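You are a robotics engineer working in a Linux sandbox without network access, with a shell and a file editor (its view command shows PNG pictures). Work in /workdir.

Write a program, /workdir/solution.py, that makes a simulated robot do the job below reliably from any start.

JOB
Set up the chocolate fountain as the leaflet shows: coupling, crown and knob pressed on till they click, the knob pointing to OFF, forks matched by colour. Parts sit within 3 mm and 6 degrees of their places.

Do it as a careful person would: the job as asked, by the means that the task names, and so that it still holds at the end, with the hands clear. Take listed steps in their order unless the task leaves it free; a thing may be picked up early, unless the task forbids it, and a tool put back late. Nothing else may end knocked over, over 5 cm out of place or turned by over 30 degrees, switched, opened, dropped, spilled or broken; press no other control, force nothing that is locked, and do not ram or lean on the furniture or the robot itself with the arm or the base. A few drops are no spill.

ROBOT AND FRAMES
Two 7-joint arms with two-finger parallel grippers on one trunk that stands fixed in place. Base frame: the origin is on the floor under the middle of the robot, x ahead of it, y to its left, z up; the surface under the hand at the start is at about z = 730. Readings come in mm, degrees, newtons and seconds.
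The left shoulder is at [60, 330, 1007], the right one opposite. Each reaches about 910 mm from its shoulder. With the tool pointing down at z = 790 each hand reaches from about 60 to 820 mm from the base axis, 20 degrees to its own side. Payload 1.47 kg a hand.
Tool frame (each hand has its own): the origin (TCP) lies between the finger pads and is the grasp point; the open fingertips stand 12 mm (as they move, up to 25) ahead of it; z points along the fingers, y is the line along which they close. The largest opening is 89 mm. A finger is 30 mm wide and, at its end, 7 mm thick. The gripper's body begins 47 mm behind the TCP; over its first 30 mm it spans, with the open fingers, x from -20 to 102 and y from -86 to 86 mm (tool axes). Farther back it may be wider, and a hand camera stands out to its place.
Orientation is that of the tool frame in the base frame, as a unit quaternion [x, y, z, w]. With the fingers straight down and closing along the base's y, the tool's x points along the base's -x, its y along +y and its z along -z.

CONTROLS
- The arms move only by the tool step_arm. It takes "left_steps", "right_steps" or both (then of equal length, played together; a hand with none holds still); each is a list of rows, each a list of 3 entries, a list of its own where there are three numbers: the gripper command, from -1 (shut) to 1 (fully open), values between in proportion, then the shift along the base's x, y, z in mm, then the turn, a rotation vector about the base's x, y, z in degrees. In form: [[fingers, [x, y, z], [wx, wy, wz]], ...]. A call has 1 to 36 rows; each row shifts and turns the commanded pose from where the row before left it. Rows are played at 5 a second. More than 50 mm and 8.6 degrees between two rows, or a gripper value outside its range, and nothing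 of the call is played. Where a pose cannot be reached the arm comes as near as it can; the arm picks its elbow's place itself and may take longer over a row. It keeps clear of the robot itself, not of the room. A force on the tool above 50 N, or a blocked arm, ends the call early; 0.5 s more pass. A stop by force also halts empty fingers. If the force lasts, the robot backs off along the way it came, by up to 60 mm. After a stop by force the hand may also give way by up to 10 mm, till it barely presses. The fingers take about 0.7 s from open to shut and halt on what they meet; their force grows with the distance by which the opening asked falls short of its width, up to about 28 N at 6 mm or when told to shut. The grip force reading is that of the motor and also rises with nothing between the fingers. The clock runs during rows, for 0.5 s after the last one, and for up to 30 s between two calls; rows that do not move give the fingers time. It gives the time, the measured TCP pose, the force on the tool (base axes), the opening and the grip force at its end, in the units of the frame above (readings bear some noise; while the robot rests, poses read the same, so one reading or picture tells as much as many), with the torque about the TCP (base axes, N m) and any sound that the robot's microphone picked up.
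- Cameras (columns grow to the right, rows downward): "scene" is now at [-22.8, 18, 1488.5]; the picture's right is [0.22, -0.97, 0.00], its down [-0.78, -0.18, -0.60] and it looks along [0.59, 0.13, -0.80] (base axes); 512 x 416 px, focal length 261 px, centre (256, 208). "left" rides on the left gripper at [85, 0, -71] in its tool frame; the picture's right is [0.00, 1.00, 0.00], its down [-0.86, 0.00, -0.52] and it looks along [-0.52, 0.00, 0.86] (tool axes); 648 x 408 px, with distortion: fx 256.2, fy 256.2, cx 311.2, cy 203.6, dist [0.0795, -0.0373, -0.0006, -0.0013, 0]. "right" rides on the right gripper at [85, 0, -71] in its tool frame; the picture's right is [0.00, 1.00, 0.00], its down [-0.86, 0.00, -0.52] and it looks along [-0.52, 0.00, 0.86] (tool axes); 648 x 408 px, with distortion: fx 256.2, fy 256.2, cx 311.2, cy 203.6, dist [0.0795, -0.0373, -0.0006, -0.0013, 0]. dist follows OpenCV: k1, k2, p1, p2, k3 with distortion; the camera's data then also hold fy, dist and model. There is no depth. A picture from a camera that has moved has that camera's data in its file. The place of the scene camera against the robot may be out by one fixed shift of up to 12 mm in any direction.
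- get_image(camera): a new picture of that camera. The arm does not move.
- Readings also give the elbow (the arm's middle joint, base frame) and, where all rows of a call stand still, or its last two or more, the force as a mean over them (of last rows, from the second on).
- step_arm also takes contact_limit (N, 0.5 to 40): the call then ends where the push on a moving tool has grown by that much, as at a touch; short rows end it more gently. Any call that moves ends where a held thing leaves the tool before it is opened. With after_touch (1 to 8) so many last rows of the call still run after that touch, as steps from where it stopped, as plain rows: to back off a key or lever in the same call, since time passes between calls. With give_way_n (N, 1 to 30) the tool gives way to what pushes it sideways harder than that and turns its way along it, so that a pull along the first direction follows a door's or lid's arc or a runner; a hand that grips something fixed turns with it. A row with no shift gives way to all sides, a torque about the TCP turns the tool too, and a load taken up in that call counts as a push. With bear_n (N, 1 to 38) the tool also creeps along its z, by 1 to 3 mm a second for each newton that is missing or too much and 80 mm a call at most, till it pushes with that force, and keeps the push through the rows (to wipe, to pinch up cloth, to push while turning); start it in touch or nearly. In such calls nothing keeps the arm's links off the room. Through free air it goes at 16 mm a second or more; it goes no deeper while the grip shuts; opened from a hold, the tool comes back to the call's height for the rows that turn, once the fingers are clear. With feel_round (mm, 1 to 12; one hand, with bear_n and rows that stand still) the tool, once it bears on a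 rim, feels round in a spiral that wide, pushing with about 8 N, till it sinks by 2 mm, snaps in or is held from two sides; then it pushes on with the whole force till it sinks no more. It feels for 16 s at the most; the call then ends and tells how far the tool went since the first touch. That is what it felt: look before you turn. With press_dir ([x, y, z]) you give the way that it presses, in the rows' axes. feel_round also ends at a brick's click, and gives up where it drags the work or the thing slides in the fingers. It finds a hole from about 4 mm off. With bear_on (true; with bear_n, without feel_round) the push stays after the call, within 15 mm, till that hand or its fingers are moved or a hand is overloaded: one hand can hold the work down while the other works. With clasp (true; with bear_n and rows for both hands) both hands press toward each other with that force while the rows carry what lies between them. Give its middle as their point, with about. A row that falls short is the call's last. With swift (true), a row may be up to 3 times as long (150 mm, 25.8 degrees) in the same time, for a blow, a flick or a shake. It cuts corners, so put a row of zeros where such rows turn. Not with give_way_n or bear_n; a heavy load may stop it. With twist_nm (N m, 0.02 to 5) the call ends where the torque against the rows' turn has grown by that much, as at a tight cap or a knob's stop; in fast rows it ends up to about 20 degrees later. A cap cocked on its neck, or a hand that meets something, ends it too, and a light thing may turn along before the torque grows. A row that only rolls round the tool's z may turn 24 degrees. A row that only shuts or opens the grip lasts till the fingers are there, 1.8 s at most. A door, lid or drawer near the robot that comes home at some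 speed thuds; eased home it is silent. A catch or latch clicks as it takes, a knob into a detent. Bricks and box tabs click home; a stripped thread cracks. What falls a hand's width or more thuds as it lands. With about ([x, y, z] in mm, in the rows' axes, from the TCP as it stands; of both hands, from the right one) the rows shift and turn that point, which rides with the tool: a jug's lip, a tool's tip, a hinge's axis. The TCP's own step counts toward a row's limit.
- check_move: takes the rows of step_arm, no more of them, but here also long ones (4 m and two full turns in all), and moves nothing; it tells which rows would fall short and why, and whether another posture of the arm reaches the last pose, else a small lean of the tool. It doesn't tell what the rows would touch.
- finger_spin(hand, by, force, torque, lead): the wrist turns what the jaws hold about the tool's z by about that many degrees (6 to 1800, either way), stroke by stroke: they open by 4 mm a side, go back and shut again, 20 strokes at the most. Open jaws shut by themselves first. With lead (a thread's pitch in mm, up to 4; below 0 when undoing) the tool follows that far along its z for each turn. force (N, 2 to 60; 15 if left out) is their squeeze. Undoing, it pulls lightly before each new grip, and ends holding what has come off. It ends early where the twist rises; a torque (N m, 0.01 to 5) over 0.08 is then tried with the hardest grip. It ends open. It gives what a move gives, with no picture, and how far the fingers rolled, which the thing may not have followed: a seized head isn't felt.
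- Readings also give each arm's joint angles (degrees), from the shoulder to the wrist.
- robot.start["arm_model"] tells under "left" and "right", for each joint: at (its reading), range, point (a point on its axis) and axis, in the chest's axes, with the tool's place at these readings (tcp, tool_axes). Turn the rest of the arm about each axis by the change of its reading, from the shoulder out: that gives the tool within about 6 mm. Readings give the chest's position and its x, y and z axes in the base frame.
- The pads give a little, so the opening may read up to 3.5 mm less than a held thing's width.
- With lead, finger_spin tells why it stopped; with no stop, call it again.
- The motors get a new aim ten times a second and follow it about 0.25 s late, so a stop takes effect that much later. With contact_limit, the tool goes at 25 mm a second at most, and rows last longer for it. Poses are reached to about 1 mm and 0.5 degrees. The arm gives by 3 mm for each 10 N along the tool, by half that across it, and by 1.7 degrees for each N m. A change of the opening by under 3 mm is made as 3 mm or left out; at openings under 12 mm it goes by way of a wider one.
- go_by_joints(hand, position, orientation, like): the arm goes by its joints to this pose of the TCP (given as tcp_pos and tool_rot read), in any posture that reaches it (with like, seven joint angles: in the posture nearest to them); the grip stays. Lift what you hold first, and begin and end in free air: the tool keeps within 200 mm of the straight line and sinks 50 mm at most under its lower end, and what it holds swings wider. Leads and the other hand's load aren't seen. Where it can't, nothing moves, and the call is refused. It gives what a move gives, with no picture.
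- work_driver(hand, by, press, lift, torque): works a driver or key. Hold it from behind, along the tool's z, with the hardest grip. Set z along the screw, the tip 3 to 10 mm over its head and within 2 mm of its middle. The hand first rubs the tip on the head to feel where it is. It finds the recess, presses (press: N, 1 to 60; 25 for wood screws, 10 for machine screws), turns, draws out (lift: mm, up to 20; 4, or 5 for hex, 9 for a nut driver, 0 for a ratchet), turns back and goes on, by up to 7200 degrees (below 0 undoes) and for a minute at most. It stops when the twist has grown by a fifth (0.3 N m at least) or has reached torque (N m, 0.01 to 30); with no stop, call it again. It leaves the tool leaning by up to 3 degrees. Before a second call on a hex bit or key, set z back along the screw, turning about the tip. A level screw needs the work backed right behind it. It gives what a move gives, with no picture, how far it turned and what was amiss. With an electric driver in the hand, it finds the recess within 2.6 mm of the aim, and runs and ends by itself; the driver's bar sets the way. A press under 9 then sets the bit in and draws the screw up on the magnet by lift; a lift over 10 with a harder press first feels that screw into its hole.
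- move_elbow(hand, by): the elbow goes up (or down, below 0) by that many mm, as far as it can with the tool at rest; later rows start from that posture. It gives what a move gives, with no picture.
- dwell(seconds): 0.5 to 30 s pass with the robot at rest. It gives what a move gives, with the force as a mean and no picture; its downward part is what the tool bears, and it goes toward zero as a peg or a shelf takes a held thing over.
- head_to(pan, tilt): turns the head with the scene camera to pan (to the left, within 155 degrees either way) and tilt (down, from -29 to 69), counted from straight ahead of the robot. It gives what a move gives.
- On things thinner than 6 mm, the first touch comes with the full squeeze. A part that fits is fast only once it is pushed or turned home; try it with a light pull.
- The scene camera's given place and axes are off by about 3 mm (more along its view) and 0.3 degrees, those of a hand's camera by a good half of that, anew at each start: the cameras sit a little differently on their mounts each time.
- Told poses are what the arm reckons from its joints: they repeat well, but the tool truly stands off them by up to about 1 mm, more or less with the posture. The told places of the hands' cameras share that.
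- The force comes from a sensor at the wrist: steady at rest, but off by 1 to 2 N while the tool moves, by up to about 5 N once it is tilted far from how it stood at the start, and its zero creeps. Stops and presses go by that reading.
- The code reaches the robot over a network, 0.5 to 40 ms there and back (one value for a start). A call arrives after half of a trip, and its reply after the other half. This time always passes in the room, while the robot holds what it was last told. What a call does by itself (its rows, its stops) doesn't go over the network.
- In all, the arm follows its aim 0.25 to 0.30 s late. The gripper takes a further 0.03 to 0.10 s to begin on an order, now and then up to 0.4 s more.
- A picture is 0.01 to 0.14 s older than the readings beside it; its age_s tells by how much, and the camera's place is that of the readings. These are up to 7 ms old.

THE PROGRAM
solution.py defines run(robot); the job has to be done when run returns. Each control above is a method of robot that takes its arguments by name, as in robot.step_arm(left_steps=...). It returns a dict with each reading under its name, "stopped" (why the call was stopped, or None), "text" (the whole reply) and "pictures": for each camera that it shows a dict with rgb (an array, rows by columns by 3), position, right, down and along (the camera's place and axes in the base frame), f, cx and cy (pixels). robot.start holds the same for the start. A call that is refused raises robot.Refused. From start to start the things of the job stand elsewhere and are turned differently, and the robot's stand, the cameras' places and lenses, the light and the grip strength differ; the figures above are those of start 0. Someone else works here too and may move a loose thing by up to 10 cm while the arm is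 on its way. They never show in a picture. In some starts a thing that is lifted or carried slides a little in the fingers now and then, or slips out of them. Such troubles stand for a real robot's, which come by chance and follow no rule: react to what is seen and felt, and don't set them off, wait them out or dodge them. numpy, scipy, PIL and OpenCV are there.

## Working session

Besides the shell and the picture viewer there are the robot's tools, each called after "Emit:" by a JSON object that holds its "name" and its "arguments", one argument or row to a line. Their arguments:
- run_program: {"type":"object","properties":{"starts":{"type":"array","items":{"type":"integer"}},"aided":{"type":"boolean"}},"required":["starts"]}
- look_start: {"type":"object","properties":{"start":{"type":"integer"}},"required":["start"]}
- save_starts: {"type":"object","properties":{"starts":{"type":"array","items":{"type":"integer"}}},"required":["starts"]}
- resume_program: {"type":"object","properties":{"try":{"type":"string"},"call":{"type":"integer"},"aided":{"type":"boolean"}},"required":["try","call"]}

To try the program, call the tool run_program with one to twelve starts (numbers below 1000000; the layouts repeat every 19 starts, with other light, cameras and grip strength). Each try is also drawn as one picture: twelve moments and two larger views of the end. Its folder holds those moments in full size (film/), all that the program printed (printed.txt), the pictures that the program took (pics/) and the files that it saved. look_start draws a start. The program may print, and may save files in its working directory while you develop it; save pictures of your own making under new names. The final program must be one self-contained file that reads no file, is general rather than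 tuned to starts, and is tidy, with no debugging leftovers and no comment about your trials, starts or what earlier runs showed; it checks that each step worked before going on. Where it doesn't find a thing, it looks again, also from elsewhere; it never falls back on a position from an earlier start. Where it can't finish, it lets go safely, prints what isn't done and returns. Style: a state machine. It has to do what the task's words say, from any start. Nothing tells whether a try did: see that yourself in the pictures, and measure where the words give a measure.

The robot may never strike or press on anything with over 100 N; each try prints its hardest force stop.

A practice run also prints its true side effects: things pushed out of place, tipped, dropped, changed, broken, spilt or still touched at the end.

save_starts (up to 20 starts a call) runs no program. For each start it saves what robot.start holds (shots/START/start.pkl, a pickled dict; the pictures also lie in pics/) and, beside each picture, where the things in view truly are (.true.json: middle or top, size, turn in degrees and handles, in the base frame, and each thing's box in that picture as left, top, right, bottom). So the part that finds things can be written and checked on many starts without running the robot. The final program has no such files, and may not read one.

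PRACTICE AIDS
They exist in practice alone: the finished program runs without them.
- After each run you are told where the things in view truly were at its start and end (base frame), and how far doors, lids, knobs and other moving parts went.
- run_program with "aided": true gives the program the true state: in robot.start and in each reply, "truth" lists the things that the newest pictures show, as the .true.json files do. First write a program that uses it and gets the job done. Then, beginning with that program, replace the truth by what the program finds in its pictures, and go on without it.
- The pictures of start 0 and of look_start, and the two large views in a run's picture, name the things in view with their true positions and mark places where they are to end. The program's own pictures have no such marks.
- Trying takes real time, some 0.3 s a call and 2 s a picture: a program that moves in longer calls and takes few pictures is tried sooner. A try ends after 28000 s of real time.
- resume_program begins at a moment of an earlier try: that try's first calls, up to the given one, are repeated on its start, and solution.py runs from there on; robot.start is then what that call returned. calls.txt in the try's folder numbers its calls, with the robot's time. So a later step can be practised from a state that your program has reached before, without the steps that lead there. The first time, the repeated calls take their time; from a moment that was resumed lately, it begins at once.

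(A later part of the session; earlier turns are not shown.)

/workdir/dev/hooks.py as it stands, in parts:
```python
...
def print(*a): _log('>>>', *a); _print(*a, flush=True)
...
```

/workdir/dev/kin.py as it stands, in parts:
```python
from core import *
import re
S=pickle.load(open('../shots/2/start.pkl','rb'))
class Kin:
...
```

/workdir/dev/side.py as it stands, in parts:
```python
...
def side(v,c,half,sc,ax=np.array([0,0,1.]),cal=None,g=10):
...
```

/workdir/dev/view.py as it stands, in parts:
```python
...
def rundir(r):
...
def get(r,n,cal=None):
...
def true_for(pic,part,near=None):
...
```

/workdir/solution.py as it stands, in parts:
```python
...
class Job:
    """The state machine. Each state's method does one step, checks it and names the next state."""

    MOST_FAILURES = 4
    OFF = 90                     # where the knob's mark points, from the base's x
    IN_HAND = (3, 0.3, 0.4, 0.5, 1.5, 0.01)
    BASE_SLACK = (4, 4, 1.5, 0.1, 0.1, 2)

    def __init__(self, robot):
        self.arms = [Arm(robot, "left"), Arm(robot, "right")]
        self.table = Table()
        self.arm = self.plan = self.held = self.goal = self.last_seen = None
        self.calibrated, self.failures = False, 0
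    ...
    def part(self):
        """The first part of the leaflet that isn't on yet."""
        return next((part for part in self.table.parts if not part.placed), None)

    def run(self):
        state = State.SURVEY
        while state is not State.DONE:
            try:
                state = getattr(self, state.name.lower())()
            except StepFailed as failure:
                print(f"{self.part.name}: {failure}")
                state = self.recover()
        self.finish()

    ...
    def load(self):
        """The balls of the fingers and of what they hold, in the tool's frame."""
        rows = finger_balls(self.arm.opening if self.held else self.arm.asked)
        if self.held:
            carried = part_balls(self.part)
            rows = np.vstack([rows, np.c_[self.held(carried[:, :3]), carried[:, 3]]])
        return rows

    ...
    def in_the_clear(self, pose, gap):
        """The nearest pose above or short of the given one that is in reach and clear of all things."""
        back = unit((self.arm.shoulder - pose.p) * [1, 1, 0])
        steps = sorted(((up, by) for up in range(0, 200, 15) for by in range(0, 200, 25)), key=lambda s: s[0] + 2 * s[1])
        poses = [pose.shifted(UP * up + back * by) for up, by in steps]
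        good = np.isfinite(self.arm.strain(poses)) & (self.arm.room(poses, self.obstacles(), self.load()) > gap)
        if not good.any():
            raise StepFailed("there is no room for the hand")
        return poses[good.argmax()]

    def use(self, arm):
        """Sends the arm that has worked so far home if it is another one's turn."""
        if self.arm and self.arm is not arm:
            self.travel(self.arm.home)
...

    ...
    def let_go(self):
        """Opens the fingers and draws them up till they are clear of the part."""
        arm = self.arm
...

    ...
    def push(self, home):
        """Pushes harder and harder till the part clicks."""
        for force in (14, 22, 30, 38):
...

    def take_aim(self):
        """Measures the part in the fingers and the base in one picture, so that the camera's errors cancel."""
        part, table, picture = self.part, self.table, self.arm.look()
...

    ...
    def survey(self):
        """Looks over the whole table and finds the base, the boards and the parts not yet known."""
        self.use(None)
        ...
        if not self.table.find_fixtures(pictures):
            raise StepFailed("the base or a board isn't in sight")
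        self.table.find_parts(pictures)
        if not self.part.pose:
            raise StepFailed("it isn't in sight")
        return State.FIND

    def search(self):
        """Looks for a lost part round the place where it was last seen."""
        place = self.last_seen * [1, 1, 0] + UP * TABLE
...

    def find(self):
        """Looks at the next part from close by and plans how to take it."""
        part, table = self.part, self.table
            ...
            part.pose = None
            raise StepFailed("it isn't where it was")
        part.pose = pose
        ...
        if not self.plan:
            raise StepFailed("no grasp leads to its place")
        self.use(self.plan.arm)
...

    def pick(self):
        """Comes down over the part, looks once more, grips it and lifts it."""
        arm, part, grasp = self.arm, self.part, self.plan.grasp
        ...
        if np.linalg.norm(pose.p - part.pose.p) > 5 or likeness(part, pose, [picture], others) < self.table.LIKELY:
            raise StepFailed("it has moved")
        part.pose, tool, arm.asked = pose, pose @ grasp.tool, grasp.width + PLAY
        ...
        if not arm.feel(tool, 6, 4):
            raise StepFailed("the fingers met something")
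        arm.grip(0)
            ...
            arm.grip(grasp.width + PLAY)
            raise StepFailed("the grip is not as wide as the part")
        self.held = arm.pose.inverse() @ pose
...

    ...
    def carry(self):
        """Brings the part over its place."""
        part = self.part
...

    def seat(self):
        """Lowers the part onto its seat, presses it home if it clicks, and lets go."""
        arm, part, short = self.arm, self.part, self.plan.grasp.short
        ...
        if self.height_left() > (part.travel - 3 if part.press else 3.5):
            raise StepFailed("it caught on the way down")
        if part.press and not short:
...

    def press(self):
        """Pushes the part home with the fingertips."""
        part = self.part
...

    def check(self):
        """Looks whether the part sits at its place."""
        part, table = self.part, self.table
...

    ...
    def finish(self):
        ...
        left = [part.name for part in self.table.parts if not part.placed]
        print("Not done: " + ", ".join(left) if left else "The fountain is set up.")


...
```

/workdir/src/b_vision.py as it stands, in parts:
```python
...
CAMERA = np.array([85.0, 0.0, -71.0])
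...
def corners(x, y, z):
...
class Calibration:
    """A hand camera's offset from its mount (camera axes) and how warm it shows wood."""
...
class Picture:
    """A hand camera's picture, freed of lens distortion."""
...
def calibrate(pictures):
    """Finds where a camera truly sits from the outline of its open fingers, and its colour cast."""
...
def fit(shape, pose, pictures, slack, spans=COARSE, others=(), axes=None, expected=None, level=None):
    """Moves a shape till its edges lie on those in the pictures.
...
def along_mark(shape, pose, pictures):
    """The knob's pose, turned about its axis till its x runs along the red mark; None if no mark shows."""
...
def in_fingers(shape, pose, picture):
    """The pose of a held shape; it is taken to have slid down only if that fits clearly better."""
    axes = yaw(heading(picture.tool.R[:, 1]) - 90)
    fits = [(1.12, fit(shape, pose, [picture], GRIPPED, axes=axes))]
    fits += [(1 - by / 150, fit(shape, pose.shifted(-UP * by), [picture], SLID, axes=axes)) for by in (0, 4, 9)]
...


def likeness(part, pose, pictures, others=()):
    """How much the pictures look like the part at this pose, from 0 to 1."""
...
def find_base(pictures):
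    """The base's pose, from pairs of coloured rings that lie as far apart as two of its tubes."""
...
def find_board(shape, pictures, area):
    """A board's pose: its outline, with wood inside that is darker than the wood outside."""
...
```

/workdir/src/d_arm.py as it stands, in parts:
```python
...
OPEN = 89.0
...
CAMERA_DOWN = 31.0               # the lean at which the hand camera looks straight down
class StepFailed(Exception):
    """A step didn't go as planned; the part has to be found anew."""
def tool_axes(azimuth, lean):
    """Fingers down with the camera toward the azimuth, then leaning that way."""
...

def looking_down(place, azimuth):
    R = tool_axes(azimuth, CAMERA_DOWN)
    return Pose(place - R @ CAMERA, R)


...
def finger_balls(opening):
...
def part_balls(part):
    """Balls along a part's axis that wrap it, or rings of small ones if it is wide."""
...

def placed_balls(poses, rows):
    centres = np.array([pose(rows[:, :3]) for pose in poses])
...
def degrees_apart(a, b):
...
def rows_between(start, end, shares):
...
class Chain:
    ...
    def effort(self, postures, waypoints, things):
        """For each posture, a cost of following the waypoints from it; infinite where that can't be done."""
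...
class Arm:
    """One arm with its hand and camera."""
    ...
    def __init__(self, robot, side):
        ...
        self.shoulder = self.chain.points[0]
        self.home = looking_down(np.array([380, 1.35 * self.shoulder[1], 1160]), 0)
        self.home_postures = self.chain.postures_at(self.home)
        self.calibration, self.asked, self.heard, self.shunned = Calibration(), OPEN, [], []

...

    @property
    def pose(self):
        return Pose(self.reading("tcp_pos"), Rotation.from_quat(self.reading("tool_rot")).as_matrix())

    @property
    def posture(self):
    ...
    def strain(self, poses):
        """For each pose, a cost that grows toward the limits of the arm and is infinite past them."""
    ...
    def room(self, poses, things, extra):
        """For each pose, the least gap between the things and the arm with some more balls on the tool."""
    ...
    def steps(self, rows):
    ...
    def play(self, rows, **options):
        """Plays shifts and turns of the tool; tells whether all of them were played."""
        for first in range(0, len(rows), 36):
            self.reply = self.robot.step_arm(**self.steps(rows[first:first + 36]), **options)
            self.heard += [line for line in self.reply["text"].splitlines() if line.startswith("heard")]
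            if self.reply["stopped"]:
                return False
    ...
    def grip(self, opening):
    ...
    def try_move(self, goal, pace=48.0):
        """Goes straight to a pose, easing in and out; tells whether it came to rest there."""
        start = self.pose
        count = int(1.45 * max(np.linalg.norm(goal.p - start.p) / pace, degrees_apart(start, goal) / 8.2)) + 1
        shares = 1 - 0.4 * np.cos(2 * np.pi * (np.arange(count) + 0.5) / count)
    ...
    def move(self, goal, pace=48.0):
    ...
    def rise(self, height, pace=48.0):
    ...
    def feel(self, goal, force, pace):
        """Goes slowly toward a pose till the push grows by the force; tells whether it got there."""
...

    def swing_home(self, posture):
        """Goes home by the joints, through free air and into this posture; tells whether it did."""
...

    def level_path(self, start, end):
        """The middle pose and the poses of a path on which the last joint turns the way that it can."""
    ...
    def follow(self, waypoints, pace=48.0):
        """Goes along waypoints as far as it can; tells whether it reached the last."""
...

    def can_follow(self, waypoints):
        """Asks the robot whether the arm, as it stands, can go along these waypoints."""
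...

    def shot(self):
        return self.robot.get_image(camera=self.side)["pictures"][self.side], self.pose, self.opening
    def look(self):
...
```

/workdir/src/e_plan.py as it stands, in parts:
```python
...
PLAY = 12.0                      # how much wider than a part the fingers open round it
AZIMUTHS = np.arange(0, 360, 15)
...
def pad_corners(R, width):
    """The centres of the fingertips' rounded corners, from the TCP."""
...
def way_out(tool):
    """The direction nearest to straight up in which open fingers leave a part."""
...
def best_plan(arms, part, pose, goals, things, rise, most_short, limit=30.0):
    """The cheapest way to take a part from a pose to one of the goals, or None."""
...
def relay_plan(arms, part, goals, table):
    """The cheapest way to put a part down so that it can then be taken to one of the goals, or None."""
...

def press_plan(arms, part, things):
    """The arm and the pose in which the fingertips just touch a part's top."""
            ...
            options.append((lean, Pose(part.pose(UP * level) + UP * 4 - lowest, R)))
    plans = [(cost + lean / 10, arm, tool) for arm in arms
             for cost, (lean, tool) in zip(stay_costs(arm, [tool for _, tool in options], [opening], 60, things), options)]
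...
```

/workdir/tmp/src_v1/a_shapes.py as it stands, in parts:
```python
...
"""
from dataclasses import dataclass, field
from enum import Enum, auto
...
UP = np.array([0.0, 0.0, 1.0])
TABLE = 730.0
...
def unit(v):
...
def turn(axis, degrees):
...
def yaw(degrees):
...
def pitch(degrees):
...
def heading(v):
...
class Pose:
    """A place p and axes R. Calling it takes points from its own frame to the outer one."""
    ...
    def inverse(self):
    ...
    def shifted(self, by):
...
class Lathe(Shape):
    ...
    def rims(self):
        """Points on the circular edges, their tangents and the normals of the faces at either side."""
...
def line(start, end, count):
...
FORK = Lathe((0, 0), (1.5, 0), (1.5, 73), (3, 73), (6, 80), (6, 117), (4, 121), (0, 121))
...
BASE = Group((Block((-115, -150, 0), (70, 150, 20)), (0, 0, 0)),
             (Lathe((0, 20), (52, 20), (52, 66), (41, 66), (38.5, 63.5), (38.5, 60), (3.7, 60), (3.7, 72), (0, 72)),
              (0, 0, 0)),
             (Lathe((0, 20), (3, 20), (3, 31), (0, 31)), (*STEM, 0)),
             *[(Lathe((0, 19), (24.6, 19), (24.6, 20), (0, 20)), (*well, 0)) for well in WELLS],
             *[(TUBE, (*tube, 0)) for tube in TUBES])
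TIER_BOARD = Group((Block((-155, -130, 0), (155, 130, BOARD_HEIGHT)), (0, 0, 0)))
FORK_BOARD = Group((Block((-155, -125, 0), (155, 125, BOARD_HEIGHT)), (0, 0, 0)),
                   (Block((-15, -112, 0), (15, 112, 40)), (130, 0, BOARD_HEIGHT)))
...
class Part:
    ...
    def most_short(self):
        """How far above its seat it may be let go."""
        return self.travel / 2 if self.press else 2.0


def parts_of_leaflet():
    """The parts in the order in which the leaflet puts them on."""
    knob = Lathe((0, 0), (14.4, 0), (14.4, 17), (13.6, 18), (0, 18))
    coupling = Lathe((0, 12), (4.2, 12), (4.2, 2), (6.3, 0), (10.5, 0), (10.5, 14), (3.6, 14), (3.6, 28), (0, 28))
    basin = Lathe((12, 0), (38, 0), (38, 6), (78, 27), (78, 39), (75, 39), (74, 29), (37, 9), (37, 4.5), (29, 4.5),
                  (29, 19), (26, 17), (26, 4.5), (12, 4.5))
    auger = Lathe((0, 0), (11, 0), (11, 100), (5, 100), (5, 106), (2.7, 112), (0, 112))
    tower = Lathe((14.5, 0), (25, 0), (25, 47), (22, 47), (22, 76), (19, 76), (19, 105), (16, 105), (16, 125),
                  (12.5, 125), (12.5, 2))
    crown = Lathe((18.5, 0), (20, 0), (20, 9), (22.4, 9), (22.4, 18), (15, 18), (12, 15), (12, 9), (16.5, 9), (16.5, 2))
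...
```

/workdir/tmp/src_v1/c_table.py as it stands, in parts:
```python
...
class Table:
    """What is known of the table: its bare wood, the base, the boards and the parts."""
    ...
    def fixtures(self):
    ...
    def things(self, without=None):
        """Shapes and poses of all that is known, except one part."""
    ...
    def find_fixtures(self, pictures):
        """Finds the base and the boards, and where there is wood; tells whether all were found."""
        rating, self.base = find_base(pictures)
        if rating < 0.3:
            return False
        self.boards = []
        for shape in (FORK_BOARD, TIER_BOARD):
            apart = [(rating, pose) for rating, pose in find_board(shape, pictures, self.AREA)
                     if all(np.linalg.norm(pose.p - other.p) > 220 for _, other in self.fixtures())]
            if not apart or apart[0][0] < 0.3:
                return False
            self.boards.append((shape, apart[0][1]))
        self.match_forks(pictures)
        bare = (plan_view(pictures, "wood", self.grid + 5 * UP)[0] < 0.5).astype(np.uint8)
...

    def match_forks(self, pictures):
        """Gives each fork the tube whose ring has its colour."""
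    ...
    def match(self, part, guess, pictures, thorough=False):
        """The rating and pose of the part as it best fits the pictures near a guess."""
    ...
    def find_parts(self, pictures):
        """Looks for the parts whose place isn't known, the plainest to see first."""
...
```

```bash
cd /workdir; sed -i 's/fits = \[(1.12, fit/fits = [(1.17, fit/' src/b_vision.py; cat > src/f_job.py <<'E'
# ---------------------------------------------------------------- the job

class State(Enum):
    SURVEY = auto()
    SEARCH = auto()
    FIND = auto()
    PICK = auto()
    PUT_DOWN = auto()
    CARRY = auto()
    SEAT = auto()
    PRESS = auto()
    CHECK = auto()
    DONE = auto()


class Job:
    """The state machine. Each state's method does one step, checks it and names the next state."""

    MOST_FAILURES = 9
    OFF = 90                     # where the knob's mark points, from the base's x
    LIFT = 28.0
    NUDGES = ((0, 0, 0), (0, 0, 0), (1.3, 0, 0), (-1.3, 0, 0), (0, 1.3, 0), (0, -1.3, 0))

    def __init__(self, robot):
        self.arms = [Arm(robot, "left"), Arm(robot, "right")]
        self.table = Table()
        self.arm = None          # the arm at work; the other one is at home
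        self.plan = None
        self.held = None         # the pose of the part in the tool's frame, while it is gripped
        self.goal = None         # its pose in the base's frame, unless it is only to be put down
        self.origin = None       # where it was taken from
        self.last_seen = None
        self.calibrated, self.clicked, self.failures = False, False, 0

    @property
    def part(self):
        """The first part of the leaflet that isn't on yet."""
        return next((part for part in self.table.parts if not part.placed), None)

    def run(self):
        state = State.SURVEY
        while state is not State.DONE:
            try:
                state = getattr(self, state.name.lower())()
            except StepFailed as failure:
                print(f"{self.part.name}: {failure}")
                state = self.recover(state)
        self.finish()

    # ------------------------------------------------------------ moving about

    def load(self):
        """The balls of the fingers and of what they hold, in the tool's frame."""
        if self.held:
            return loaded_balls(self.part, self.held, self.arm.opening)
        return finger_balls(self.arm.asked)

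    def obstacles(self):
        return self.table.obstacles(self.part if self.held else None)

    def travel(self, goal, then=()):
        self.arm.travel(goal, self.obstacles(), self.load(), then, careful=bool(self.held))

    def roomiest(self, poses, costs, gap):
        """The cheapest of these poses that is in reach and clear of all things."""
        costs = costs + self.arm.strain(poses) + np.where(self.arm.room(poses, self.obstacles(), self.load()) > gap, 0, np.inf)
        if not np.isfinite(costs.min()):
            raise StepFailed("there is no room for the hand")
        return poses[costs.argmin()]

    def use(self, arm):
        """Sends the arm that has worked so far home if it is another one's turn."""
        if self.arm and self.arm is not arm:
            self.arm.go_home(self.obstacles(), self.load(), [self.arm.home])
        self.arm = arm

    def nearest_arm(self, place):
        return min(self.arms, key=lambda arm: abs(np.linalg.norm(arm.shoulder - place) - 520) - 60 * (arm is self.arm))

    def view(self, place, distance, aside):
        """A picture of a place from above, some way to its side."""
        self.arm.asked = OPEN
        options = corners([0, -30, 30, -60, 60], [CAMERA_DOWN, 15, 0, 45], [0, 30, 60, 100, 150])
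        bearing = heading(place - self.arm.shoulder)
        poses = [looking_at(place, bearing + by, lean, distance + more, aside) for by, lean, more in options]
        self.travel(self.roomiest(poses, np.abs(options - [0, CAMERA_DOWN, 0]) @ [1 / 60, 1 / 30, 1 / 40], 20))
        return self.arm.look()

    def view_of(self, part, aside):
        return self.view(part.pose(part.shape.middle), part.shape.height / 2 + 165, aside)

    def goals(self):
        turns = [self.OFF] if self.part.name == "knob" else AZIMUTHS
        return [self.table.base @ Pose(self.part.seat, yaw(a)) for a in turns]

    def plan_with(self, arms):
        part = self.part
        return best_plan(arms, part, part.pose, self.goals(), self.table.obstacles(part), part.travel + 40, part.most_short)

    def planned_way(self):
        """The waypoints of the tool from gripping the part to letting it go."""
        part, grasp = self.part, self.plan.grasp
        start, end = part.pose @ grasp.tool, self.plan.goal @ grasp.tool
        hover = end.shifted(UP * (part.travel + 20 if self.goal else self.LIFT))
        load = loaded_balls(part, grasp.tool.inverse(), grasp.width)
        route = self.arm.route(start.shifted(UP * self.LIFT), hover, self.table.obstacles(part), load)
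        return [start, *route, end.shifted(UP * grasp.short)]

    # ------------------------------------------------------------ handling the part

    def holds(self):
        return self.held and self.arm.opening > self.plan.grasp.width - 5

    def near_seat(self, place):
        return np.linalg.norm((place - self.table.base(self.part.seat))[:2]) < 25

    def lift(self):
        """Raises the held part till it is clear of what it stood on or in."""
        part, pose = self.part, self.arm.pose @ self.held
        by = 50 if part.shape is FORK else self.LIFT
        if self.near_seat(pose.p):
            by = max(self.table.base(part.seat)[2] + part.travel + 15 - pose.p[2], 5)
        self.arm.move(self.arm.pose.shifted(UP * by), pace=12)

    def let_go(self):
        """Opens the fingers and draws them up till they are clear of the part."""
        arm = self.arm
        self.part.pose, self.held = arm.pose @ self.held, None
        arm.grip(self.plan.grasp.width + PLAY)
        top = max(pose(shape.rims[0])[:, 2].max() for shape, pose in self.table.things()
                  if isinstance(shape, Lathe) and np.linalg.norm((pose.p - self.part.pose.p)[:2]) < 30)
        arm.rise(top + 45)

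    def over_goal(self, height):
        return (self.table.base @ self.goal).shifted(UP * height) @ self.held.inverse()

    def height_left(self):
        return (self.arm.pose @ self.held).p[2] - (self.table.base @ self.goal).p[2]

    def push(self, home):
        """Pushes harder and harder till the part clicks."""
        for force in (14, 22, 30, 38):
            if not self.clicked:
                self.arm.feel(home.shifted(-UP * (force / 2 + 4)), force, 1.2)
                self.clicked = self.arm.clicked

    def take_aim(self):
        """Measures the part in the fingers and the base in one picture, so that the camera's errors cancel."""
        part, picture = self.part, self.arm.look()
        pose = in_fingers(part.shape, picture.tool @ self.held, picture)
        if part.name == "knob":
            pose = along_mark(part.shape, pose, [picture]) or pose
        self.held = picture.tool.inverse() @ pose
        self.table.refit_base(picture, [(part.shape, pose)])

    # ------------------------------------------------------------ the states

    def survey(self):
        """Looks over the whole table and finds the base, the boards and the parts not yet known."""
        self.use(None)
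        for arm in self.arms:
            arm.grip(OPEN)
            arm.rise(1070)
        tours = [[looking_at(np.array([x, y, TABLE]), 0, CAMERA_DOWN, 390, 0)
                  for y, rows in zip(columns, ((320, 490, 660), (660, 490, 320))) for x in rows]
                 for columns in ((520, 230), (-330, -60))]
        for arm, tour in zip(self.arms, tours):
            arm.swing_home([*tour, arm.home], [])
        pictures = []
        for arm, tour in zip(self.arms, tours):
            shots = []
            for pose in tour:
                arm.try_move(pose)
                shots.append(arm.shot())
            arm.try_move(arm.home)
            if not self.calibrated:
                arm.calibration = calibrate([Picture(*shot, Calibration()) for shot in shots])
            pictures += [Picture(*shot, arm.calibration) for shot in shots]
        self.calibrated = True
        if not self.table.base and not self.table.find_fixtures(pictures):
            raise StepFailed("the base or a board isn't in sight")
        self.table.find_parts(pictures)
        if not self.part.pose:
            raise StepFailed("it isn't in sight")
        return State.FIND

    def search(self):
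        """Looks for a lost part round the place where it was last seen."""
        place = self.last_seen * [1, 1, 0] + UP * TABLE
        self.use(self.nearest_arm(place))
        pictures = [self.view(place, 300, aside) for aside in (-70, 70)]
        rating, pose = self.table.search(self.part, pictures, place, 200)
        self.part.pose = pose if rating > self.table.LIKELY else None
        return State.FIND if self.part.pose else State.SURVEY

    def find(self):
        """Looks at the next part from close by and plans how to take it."""
        part, table = self.part, self.table
        if not part.pose:
            return State.SURVEY
        self.last_seen = part.pose(part.shape.middle)
        plan = self.plan_with(self.arms)
        self.use(plan.arm if plan else self.nearest_arm(self.last_seen))
        pictures = [self.view_of(part, aside) for aside in (-45, 45)]
        rating, pose = table.match(part, part.pose, pictures, thorough=True)
        if rating < table.SURE:
            rating, pose = max((rating, pose), table.search(part, pictures, self.last_seen, 130), key=lambda match: match[0])
        if rating < table.LIKELY:
            part.pose = None
            raise StepFailed("it isn't where it was")
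        part.pose = pose
        if np.linalg.norm(pose(part.shape.middle) - self.last_seen) > 30:
            return State.FIND
        if part.name == "knob":
            part.pose = along_mark(part.shape, pose, pictures) or pose
        self.plan = self.plan_with([self.arm]) or self.plan_with(self.arms)
        self.goal = self.plan and table.base.inverse() @ self.plan.goal
        self.plan = self.plan or relay_plan(self.arms, part, self.goals(), table)
        if not self.plan:
            raise StepFailed("no grasp leads to its place")
        self.use(self.plan.arm)
        return State.PICK

    def pick(self):
        """Comes down over the part, looks once more, grips it and lifts it."""
        arm, part, grasp = self.arm, self.part, self.plan.grasp
        way = self.planned_way()
        tool, top = way[0], part.pose(part.shape.rims[0])[:, 2].max()
        height = max(top + 16 - tool.p[2] - pad_corners(tool.R, grasp.width)[:, 2].min(), 25)
        self.travel(tool.shifted(way_out(tool) * height), way)
        arm.confirm(way)
        picture, others = arm.look(), self.table.things(part)
        pose = fit(part.shape, part.pose, [picture], (3, 3, 1, 1, 1, 0.01), others=others, axes=np.eye(3))
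        if np.linalg.norm(pose.p - part.pose.p) > 5 or likeness(part, pose, [picture], others) < self.table.LIKELY:
            raise StepFailed("it has moved")
        part.pose, tool, arm.asked = pose, pose @ grasp.tool, grasp.width + PLAY
        arm.move(tool.shifted(way_out(tool) * (height - 6)), pace=2)
        if not arm.feel(tool, 6, 4):
            raise StepFailed("the fingers met something")
        arm.grip(0)
        if abs(arm.opening + 1 - grasp.width) > 3.5:
            arm.grip(grasp.width + PLAY)
            raise StepFailed("the grip is not as wide as the part")
        self.origin, held = pose, arm.pose.inverse() @ pose
        self.held = held.shifted([0, -held(part.shape.middle)[1], 0])
        self.lift()
        return State.CARRY if self.goal else State.PUT_DOWN

    def put_down(self):
        """Sets the part down where the plan says, to take it anew from there."""
        tool = self.plan.goal @ self.held.inverse()
        self.travel(tool.shifted(UP * (50 if self.part.shape is FORK else self.LIFT)), [tool])
        self.arm.feel(tool.shifted(UP * (self.plan.grasp.short - 3)), 4, 2)
        if not self.holds():
            raise StepFailed("it slipped")
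        self.let_go()
        return State.FIND

    def carry(self):
        """Brings the part over its place."""
        part = self.part
        hover, seated = self.over_goal(part.travel + 20), self.over_goal(self.plan.grasp.short)
        back = -unit(hover.R[:, 0] * [1, 1, 0])
        options = corners(np.array([0, 25, 50, -25]), [0], np.arange(0, 120, 15))
        poses = [hover.shifted(back * (part.shape.radius + 25 + by) + UP * up) for by, _, up in options]
        self.travel(self.roomiest(poses, np.abs(options) @ [1 / 15, 0, 1 / 30], 15), [hover, seated])
        self.take_aim()
        self.travel(self.over_goal(part.travel + 12), [seated])
        self.take_aim()
        return State.SEAT

    def seat(self):
        """Lowers the part onto its seat, presses it home if it clicks, and lets go."""
        arm, part, short = self.arm, self.part, self.plan.grasp.short
        height = part.travel + 5
        for nudge in np.array(self.NUDGES) * (1 + self.failures % 2):
            arm.move(self.over_goal(height).shifted(nudge), pace=8)
            arm.feel(self.over_goal(short - 4 - part.drag / 3).shifted(nudge), 4 + part.drag, 1.6)
            self.clicked = bool(part.press) and arm.clicked
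            if not self.holds():
                raise StepFailed("it slipped")
            if self.clicked or self.height_left() < part.most_left:
                break
            height = self.height_left() + 5
            arm.move(arm.pose.shifted(UP * 5))
            self.take_aim()
        else:
            raise StepFailed("it caught on the way down")
        if part.press and not short:
            self.push(self.over_goal(0))
        self.let_go()
        return State.PRESS if part.press and short and not self.clicked else State.CHECK

    def press(self):
        """Pushes the part home with the fingertips."""
        part = self.part
        part.pose = self.table.base @ self.goal
        arm, tool = press_plan(self.arms, self.arm, part, self.table.obstacles(part))
        self.use(arm)
        arm.grip(part.press[1])
        self.travel(tool.shifted(UP * (part.travel + 8)), [tool])
        self.push(tool)
        arm.rise(tool.p[2] + 30)
        return State.CHECK

    def check(self):
        """Looks whether the part sits at its place."""
        part, table = self.part, self.table
        goal = part.pose = table.base @ self.goal
        for aside in (45, -45):
            picture = self.view_of(part, aside)
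            table.refit_base(picture, [(part.shape, goal)])
            goal = table.base @ self.goal
            rating, pose = table.on_seat(part, goal, picture)
            off = pose(part.shape.middle) - goal(part.shape.middle)
            upright = rating > table.LIKELY and np.linalg.norm(off[:2]) < part.most_off and pose.tilt < 6
            if self.clicked or upright and abs(off[2]) < 4 and not part.press:
                part.pose, part.placed = goal, True
                self.clicked, self.failures, self.last_seen = False, 0, None
                for arm in self.arms:
                    arm.shunned.clear()
                return State.FIND if self.part else State.DONE
        self.last_seen, part.pose = goal.p, pose if rating > table.SURE else None
        raise StepFailed("it doesn't sit at its place")

    def recover(self, failed):
        """Backs off after a failed step and names the state to go on with."""
        part, arm = self.part, self.arm
        self.failures += 1
        if self.failures >= self.MOST_FAILURES:
            return State.DONE
        if not arm:
            return State.SURVEY
        try:
            if self.holds() and self.clicked:
                self.let_go()
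            elif self.holds():
                self.lift()
                if self.goal and self.failures % 3:
                    return State.CARRY
                self.goal, self.plan.goal = None, self.origin
                return State.PUT_DOWN
            else:
                if self.held:
                    self.last_seen, self.held, part.pose = (arm.pose @ self.held).p, None, None
                arm.rise(arm.pose.p[2] + 40)
        except StepFailed:
            return self.recover(failed)
        if self.clicked or self.goal and failed in (State.CARRY, State.SEAT, State.PRESS) and self.near_seat(self.last_seen):
            return State.CHECK
        return State.FIND if part.pose else State.SURVEY if self.last_seen is None else State.SEARCH

    def finish(self):
        """Sets down what the hand still holds, clears the hands and tells what isn't done."""
        try:
            if self.holds():
                self.goal, self.plan.goal = None, self.origin
                self.put_down()
        except StepFailed:
            if self.holds():
                self.arm.feel(self.arm.pose.shifted(-UP * 300), 4, 4)
                self.let_go()
        self.held = None
        self.use(None)
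        left = [part.name for part in self.table.parts if not part.placed]
        print("Not done: " + ", ".join(left) if left else "The fountain is set up.")


def run(robot):
    Job(robot).run()
E
python3 - <<'E'
s=open('src/d_arm.py').read()
s=s.replace('''def looking_down(place, azimuth):
    R = tool_axes(azimuth, CAMERA_DOWN)
    return Pose(place - R @ CAMERA, R)
''','''def looking_at(place, azimuth, lean, distance, aside):
    """The tool's pose for a picture of a place from this distance, with the camera moved aside."""
    R = tool_axes(azimuth, lean)
    return Pose(place + R @ (pitch(-CAMERA_DOWN) @ [0, aside, -distance] - CAMERA), R)
''')
s=s.replace("looking_down(np.array([380, 1.35 * self.shoulder[1], 1160]), 0)","looking_at(np.array([380, 1.35 * self.shoulder[1], TABLE]), 0, CAMERA_DOWN, 430, 0)")
s=s.replace('''def placed_balls(''','''def loaded_balls(part, held, opening):
    """The balls of the fingers and of the part that they hold, in the tool's frame."""
    carried = part_balls(part)
    return np.vstack([finger_balls(opening), np.c_[held(carried[:, :3]), carried[:, 3]]])


def placed_balls(''')
a=s.index('    def swing_home('); b=s.index('    def level_path')
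s=s[:a]+'''    def swing_home(self, then, things):
        """Goes home by the joints, through free air, into a posture that suits the waypoints after it."""
        costs = self.chain.effort(self.home_postures, [self.home, *then], things)
        costs += np.abs(self.home_postures - self.posture).max(1) / 100
        for k in np.argsort(costs)[:min(np.isfinite(costs).sum(), 8)]:
            try:
                self.reply = self.robot.go_by_joints(
                    hand=self.side, position=self.home.p.tolist(), like=self.home_postures[k].tolist(),
                    orientation=Rotation.from_matrix(self.home.R).as_quat().tolist())
                return
            except self.robot.Refused:
                continue

'''+s[b:]
a=s.index('    def can_follow('); b=s.index('    def shot(self)')
s=s[:a]+'''    def confirm(self, waypoints):
        """Asks the robot whether the arm, as it stands, can go along these waypoints."""
        rows = [rows_between(start, end, [1])[0] for start, end in zip([self.pose, *waypoints], waypoints)]
        if "fall short" in self.robot.check_move(**self.steps(rows))["text"]:
            self.shunned += [waypoints[0], waypoints[-1]]
            raise StepFailed(f"the {self.side} arm can't take it all the way")

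    def go_home(self, things, extra, then):
        """Goes home and there takes a posture that suits the waypoints after it."""
        if not self.follow(self.route(self.pose, self.home, things, extra)):
            self.rise(self.home.p[2])
        if self.pose.p[2] > self.SWING_HEIGHT:
            self.swing_home(then, things)

    def travel(self, goal, things, extra, then, careful):
        """Goes to a pose in a posture that also suits the waypoints after it, by way of home if need be."""
        route = self.route(self.pose, goal, things, extra)
        cost = self.chain.effort(self.posture[None], [*route, *then], things)[0]
        if cost > (20 if careful else 2):
            anew = [*self.route(self.home, goal, things, extra), *then]
            if self.chain.effort(self.home_postures, anew, things).min() + 2 < cost:
                self.go_home(things, extra, anew)
                route = self.route(self.pose, goal, things, extra)
                cost = self.chain.effort(self.posture[None], [*route, *then], things)[0]
        if not np.isfinite(cost) or not self.follow(route, 32 if careful else 48):
            self.shunned += [goal, *then[-1:]]
            raise StepFailed(f"the {self.side} arm can't get there")

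'''+s[b:]
s=s.replace('''        """Plays shifts and turns of the tool; tells whether all of them were played."""
''','''        """Plays shifts and turns of the tool; tells whether all of them were played."""
        self.clicked = False
''').replace('''            self.heard += [line for line in self.reply["text"].splitlines() if line.startswith("heard")]
''','''            self.clicked |= bool(re.search(r"^heard.*(snap|click)", self.reply["text"], re.MULTILINE))
''').replace("self.calibration, self.asked, self.heard, self.shunned = Calibration(), OPEN, [], []","self.calibration, self.asked, self.clicked = Calibration(), OPEN, False\n        self.shunned = []        # poses that it has failed to reach")
s=s.replace('''    @property
    def clicked(self):
        return any("snap" in line or "click" in line for line in self.heard)

''','')
s=s.replace('''        self.clicked = False
        for first''','''        for first''').replace('''        start = self.pose
        count = int(max(np.linalg.norm(goal.p - start.p) / pace, degrees_apart(start, goal) / 2)) + 1''','''        start, self.clicked = self.pose, False
        count = int(max(np.linalg.norm(goal.p - start.p) / pace, degrees_apart(start, goal) / 2)) + 1''')
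open('src/d_arm.py','w').write(s)

s=open('src/a_shapes.py').read()
s=s.replace("from dataclasses import","import re\nfrom dataclasses import")
s=s.replace('''        return self.travel / 2 if self.press else 2.0
''','''        return self.travel / 2 if self.press else 2.0

    @property
    def most_left(self):
        """How far above its seat it may seem to stop without having caught on something."""
        return self.travel - 3 if self.press else 6.0

    @property
    def most_off(self):
        """How far its middle may seem to be from its place; a fork leans in its tube."""
        return 6.0 if self.shape is FORK else 3.0
''')
open('src/a_shapes.py','w').write(s)

s=open('src/c_table.py').read()
s=s.replace('''        rating, self.base = find_base(pictures)
        if rating < 0.3:
            return False
        self.boards = []
        for shape in (FORK_BOARD, TIER_BOARD):
            apart = [(rating, pose) for rating, pose in find_board(shape, pictures, self.AREA)
                     if all(np.linalg.norm(pose.p - other.p) > 220 for _, other in self.fixtures())]
            if not apart or apart[0][0] < 0.3:
                return False
            self.boards.append((shape, apart[0][1]))
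''','''        rating, base = find_base(pictures)
        if rating < 0.3:
            return False
        found = [(BASE, base)]
        for shape in (FORK_BOARD, TIER_BOARD):
            apart = [(rating, pose) for rating, pose in find_board(shape, pictures, self.AREA)
                     if all(np.linalg.norm(pose.p - other.p) > 220 for _, other in found)]
            if not apart or apart[0][0] < 0.3:
                return False
            found.append((shape, apart[0][1]))
        self.base, self.boards = base, found[1:]
''')
s=s.replace('''    def match_forks(''','''    def refit_base(self, picture, more):
        """Measures the base anew in a picture in which more things stand in front of it."""
        others = more + [(part.shape, part.pose) for part in self.parts if part.placed]
        self.base = fit(BASE, self.base, [picture], (4, 4, 1.5, 0.1, 0.1, 2), others=others)

    def on_seat(self, part, goal, picture):
        """The rating and pose of a part that sits at its goal or has stopped on the way down to it."""
        others, matches = self.things(part), []
        for height in np.linspace(0, min(part.travel, 12), 3):
            pose = fit(part.shape, goal.shifted(UP * height), [picture], (4, 4, 1.5, 3, 3, 0.01), others=others)
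            matches.append((likeness(part, pose, [picture], others) * (0.85 if height else 1), pose))
        return max(matches, key=lambda match: match[0])

    def match_forks(''')
open('src/c_table.py','w').write(s)

s=open('src/e_plan.py').read()
s=s.replace("def press_plan(arms, part, things):","def press_plan(arms, at_hand, part, things):").replace("plans = [(cost + lean / 10, arm, tool) for arm in arms","plans = [(cost + lean / 10 + 3 * (arm is not at_hand), arm, tool) for arm in arms")
open('src/e_plan.py','w').write(s)
E
cd dev; cat > tcheck.py <<'E'
from view import *
res={}
for r in sys.argv[1:]:
    for f in sorted(glob.glob(rundir(r)+'/p*_check.pkl')):
        n=int(os.path.basename(f)[1:4]); pic=get(r,n); part=pic.part; tb=pic.table
        tb.refit_base(pic,[(part.shape,tb.base@pic.goal)]); goal=tb.base@pic.goal
        rating,pose=tb.on_seat(part,goal,pic); off=pose(part.shape.middle)-goal(part.shape.middle)
        t=true_for(pic,part,goal(part.shape.middle))
        res.setdefault(part.name.split()[-1],[]).append(f'{r}:{n} r{rating:.2f} o{np.linalg.norm(off[:2]):.1f} z{off[2]:.1f} t{pose.tilt:.1f}/{t and t["tilt"]}')
for k,v in res.items(): print(k,' | '.join(v))
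E
OMP_NUM_THREADS=1 timeout 550 python3 -u tcheck.py 9_0 9_1 9_2 12_3 12_5 12_8 12_12 12_6 12_7
```

```text
knob 9_0:18 r0.57 o0.6 z0.4 t0.5/0 | 9_1:18 r0.68 o0.4 z0.0 t0.7/0 | 9_2:18 r0.66 o0.5 z-0.2 t0.5/0 | 12_3:18 r0.61 o0.3 z0.3 t0.7/0 | 12_5:18 r0.61 o0.4 z0.8 t0.2/0 | 12_8:18 r0.69 o0.6 z0.3 t0.8/0 | 12_12:18 r0.59 o0.7 z0.1 t6.0/0 | 12_6:18 r0.64 o0.4 z0.7 t0.3/0 | 12_7:18 r0.67 o0.3 z0.6 t0.9/0
coupling 9_1:24 r0.62 o0.0 z-0.6 t0.7/1 | 12_5:24 r0.66 o0.2 z-0.6 t1.8/1 | 12_8:24 r0.66 o0.4 z-0.0 t2.5/1 | 12_12:24 r0.62 o0.2 z-0.7 t2.4/0
basin 9_1:30 r0.73 o0.4 z0.3 t0.7/0 | 12_5:34 r0.66 o1.3 z0.3 t0.2/0 | 12_8:32 r0.74 o0.8 z0.2 t0.1/0
auger 9_1:36 r0.49 o0.4 z0.4 t1.7/0 | 12_5:40 r0.52 o1.3 z0.5 t0.9/1 | 12_8:38 r0.60 o1.0 z0.4 t1.3/1
tower 9_1:42 r0.51 o1.4 z-0.4 t0.5/0 | 12_5:48 r0.47 o1.0 z0.1 t0.5/0 | 12_8:44 r0.52 o0.9 z-0.5 t0.3/0
tier 9_1:48 r0.70 o0.3 z1.5 t0.9/0 | 9_1:54 r0.61 o1.0 z0.1 t0.4/0 | 9_1:60 r0.62 o0.2 z-0.8 t0.6/0 | 12_5:54 r0.65 o0.5 z0.9 t0.6/0 | 12_5:60 r0.51 o1.1 z0.2 t0.8/0 | 12_5:66 r0.52 o0.4 z-1.2 t0.5/0 | 12_8:52 r0.80 o1.3 z0.8 t0.8/0 | 12_8:58 r0.59 o0.7 z0.3 t0.5/0 | 12_8:64 r0.61 o0.3 z-0.4 t1.1/0
crown 9_1:66 r0.54 o0.3 z0.6 t1.1/0 | 12_5:72 r0.57 o0.2 z-0.2 t0.8/0 | 12_8:70 r0.63 o0.5 z-0.4 t1.2/0
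raspberries 9_1:72 r0.81 o1.2 z-0.8 t1.1/0 | 12_5:78 r0.81 o0.7 z-0.2 t1.1/0 | 12_8:76 r0.83 o0.5 z-0.6 t0.4/0
marshmallows 9_1:78 r0.84 o0.3 z-0.6 t0.8/0 | 12_8:84 r0.80 o0.5 z-0.5 t0.6/0
fork 9_1:84 r0.63 o1.6 z0.5 t3.1/2 | 9_1:90 r0.53 o1.7 z0.1 t3.5/3 | 9_1:96 r0.52 o2.5 z11.9 t2.5/4 | 9_1:102 r0.59 o2.2 z0.3 t1.6/0 | 12_8:90 r0.58 o1.4 z0.5 t3.5/3 | 12_8:96 r0.50 o1.5 z0.1 t0.8/0 | 12_8:102 r0.51 o3.6 z0.3 t3.6/0 | 12_8:108 r0.57 o3.3 z0.3 t3.8/3
```

```bash
cd /workdir; python3 - <<'E'
s=open('src/c_table.py').read()
s=s.replace("for height in np.linspace(0, min(part.travel, 12), 3):","for height in np.linspace(0, part.travel, 3) if part.press else [0]:")
open('src/c_table.py','w').write(s)
E
cd dev; cat > t2.py <<'E'
from view import *
res={}
for r in ('9_1','12_5','12_8'):
    for f in sorted(glob.glob(rundir(r)+'/p*_check.pkl')):
        n=int(os.path.basename(f)[1:4]); pic=get(r,n); tb=pic.table; k=tb.parts.index(pic.part)
        pic.part.pose=tb.base@pic.goal; pic.part.placed=True
        for part in tb.parts[k+1:k+2]+tb.parts[-1:]*(k>8 and k<13):
            goal=tb.base@Pose(part.seat); rating,pose=tb.on_seat(part,goal,pic); off=pose(part.shape.middle)-goal(part.shape.middle)
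            res.setdefault(part.name.split()[-1],[]).append(f'r{rating:.2f} o{np.linalg.norm(off[:2]):.1f} z{off[2]:.1f}')
for k,v in res.items(): print(k,' | '.join(v))
E
OMP_NUM_THREADS=1 timeout 550 python3 -u t2.py; ls ../shots | tr '\n' ' '; ls ../shots/3 ../shots/3/pics; head -c 700 ../shots/3/pics/*scene.true.json
```

```text
coupling r0.02 o0.9 z-0.1 | r0.02 o0.7 z-0.1 | r0.02 o1.2 z0.1
basin r0.13 o1.5 z0.6 | r0.16 o0.9 z0.4 | r0.16 o1.0 z0.7
auger r0.19 o2.2 z0.6 | r0.25 o1.7 z-0.4 | r0.22 o1.8 z0.1
tower r0.30 o1.2 z0.0 | r0.34 o2.0 z0.1 | r0.33 o2.6 z0.0
tier r0.31 o1.0 z-0.1 | r0.35 o1.7 z-0.9 | r0.35 o1.8 z-0.6 | r0.23 o1.5 z0.1 | r0.33 o1.2 z-0.2 | r0.35 o0.8 z-0.2 | r0.35 o1.4 z-0.3 | r0.40 o0.7 z-0.5 | r0.33 o1.4 z-1.2
crown r0.42 o1.0 z0.1 | r0.41 o0.8 z0.1 | r0.40 o0.5 z0.1
raspberries r0.10 o3.8 z-0.4 | r0.10 o3.4 z-0.3 | r0.11 o5.9 z-0.3
marshmallows r0.21 o3.2 z-0.4 | r0.00 o0.0 z0.0 | r0.00 o0.0 z0.0
fork r0.25 o6.0 z0.0 | r0.22 o6.2 z-0.2 | r0.00 o0.0 z0.0 | r0.10 o0.7 z0.0 | r0.00 o0.0 z0.0 | r0.00 o0.0 z0.0 | r0.00 o0.0 z0.0 | r0.16 o1.6 z0.1 | r0.10 o1.1 z0.2 | r0.11 o1.6 z-0.1 | r0.05 o1.7 z0.1 | r0.00 o0.0 z0.0 | r0.16 o2.7 z-0.1 | r0.00 o0.0 z0.0 | r0.08 o1.6 z-0.0 | r0.00 o0.0 z0.0 | r0.14 o2.9 z0.0
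0 1 10 11 12 13 14 15 16 17 18 2 3 4 5 6 7 8 9 ../shots/3:
pics
start.pkl

../shots/3/pics:
000_left.json
000_left.png
000_left.true.json
000_right.json
000_right.png
000_right.true.json
000_scene.json
000_scene.png
000_scene.true.json
{"time_s": 0.0, "things": [{"name": "fountain base", "centre": [576.0, 59.0, 766.0], "size": [300.0, 185.0, 72.0], "yaw": -94.0, "tilt": 0, "foot_top_z": [730.0, 802.0], "box": [205, 170, 289, 223]}, {"name": "fountain basin", "centre": [563.0, 358.0, 759.0], "size": [156.0, 156.0, 39.0], "yaw": -90.0, "tilt": 0, "foot_top_z": [740.0, 779.0], "box": [145, 177, 189, 212]}, {"name": "fountain auger", "centre": [550.0, -340.0, 796.0], "size": [22.0, 22.0, 112.0], "yaw": -90.0, "tilt": 0, "foot_top_z": [740.0, 852.0], "box": [354, 186, 370, 209]}, {"name": "fountain tower", "centre": [369.0, -368.0, 793.0], "size": [50.0, 50.0, 125.0], "yaw": 53.0, "tilt": 0, "foot_top_z": [730.0, 855.0], "box":
```

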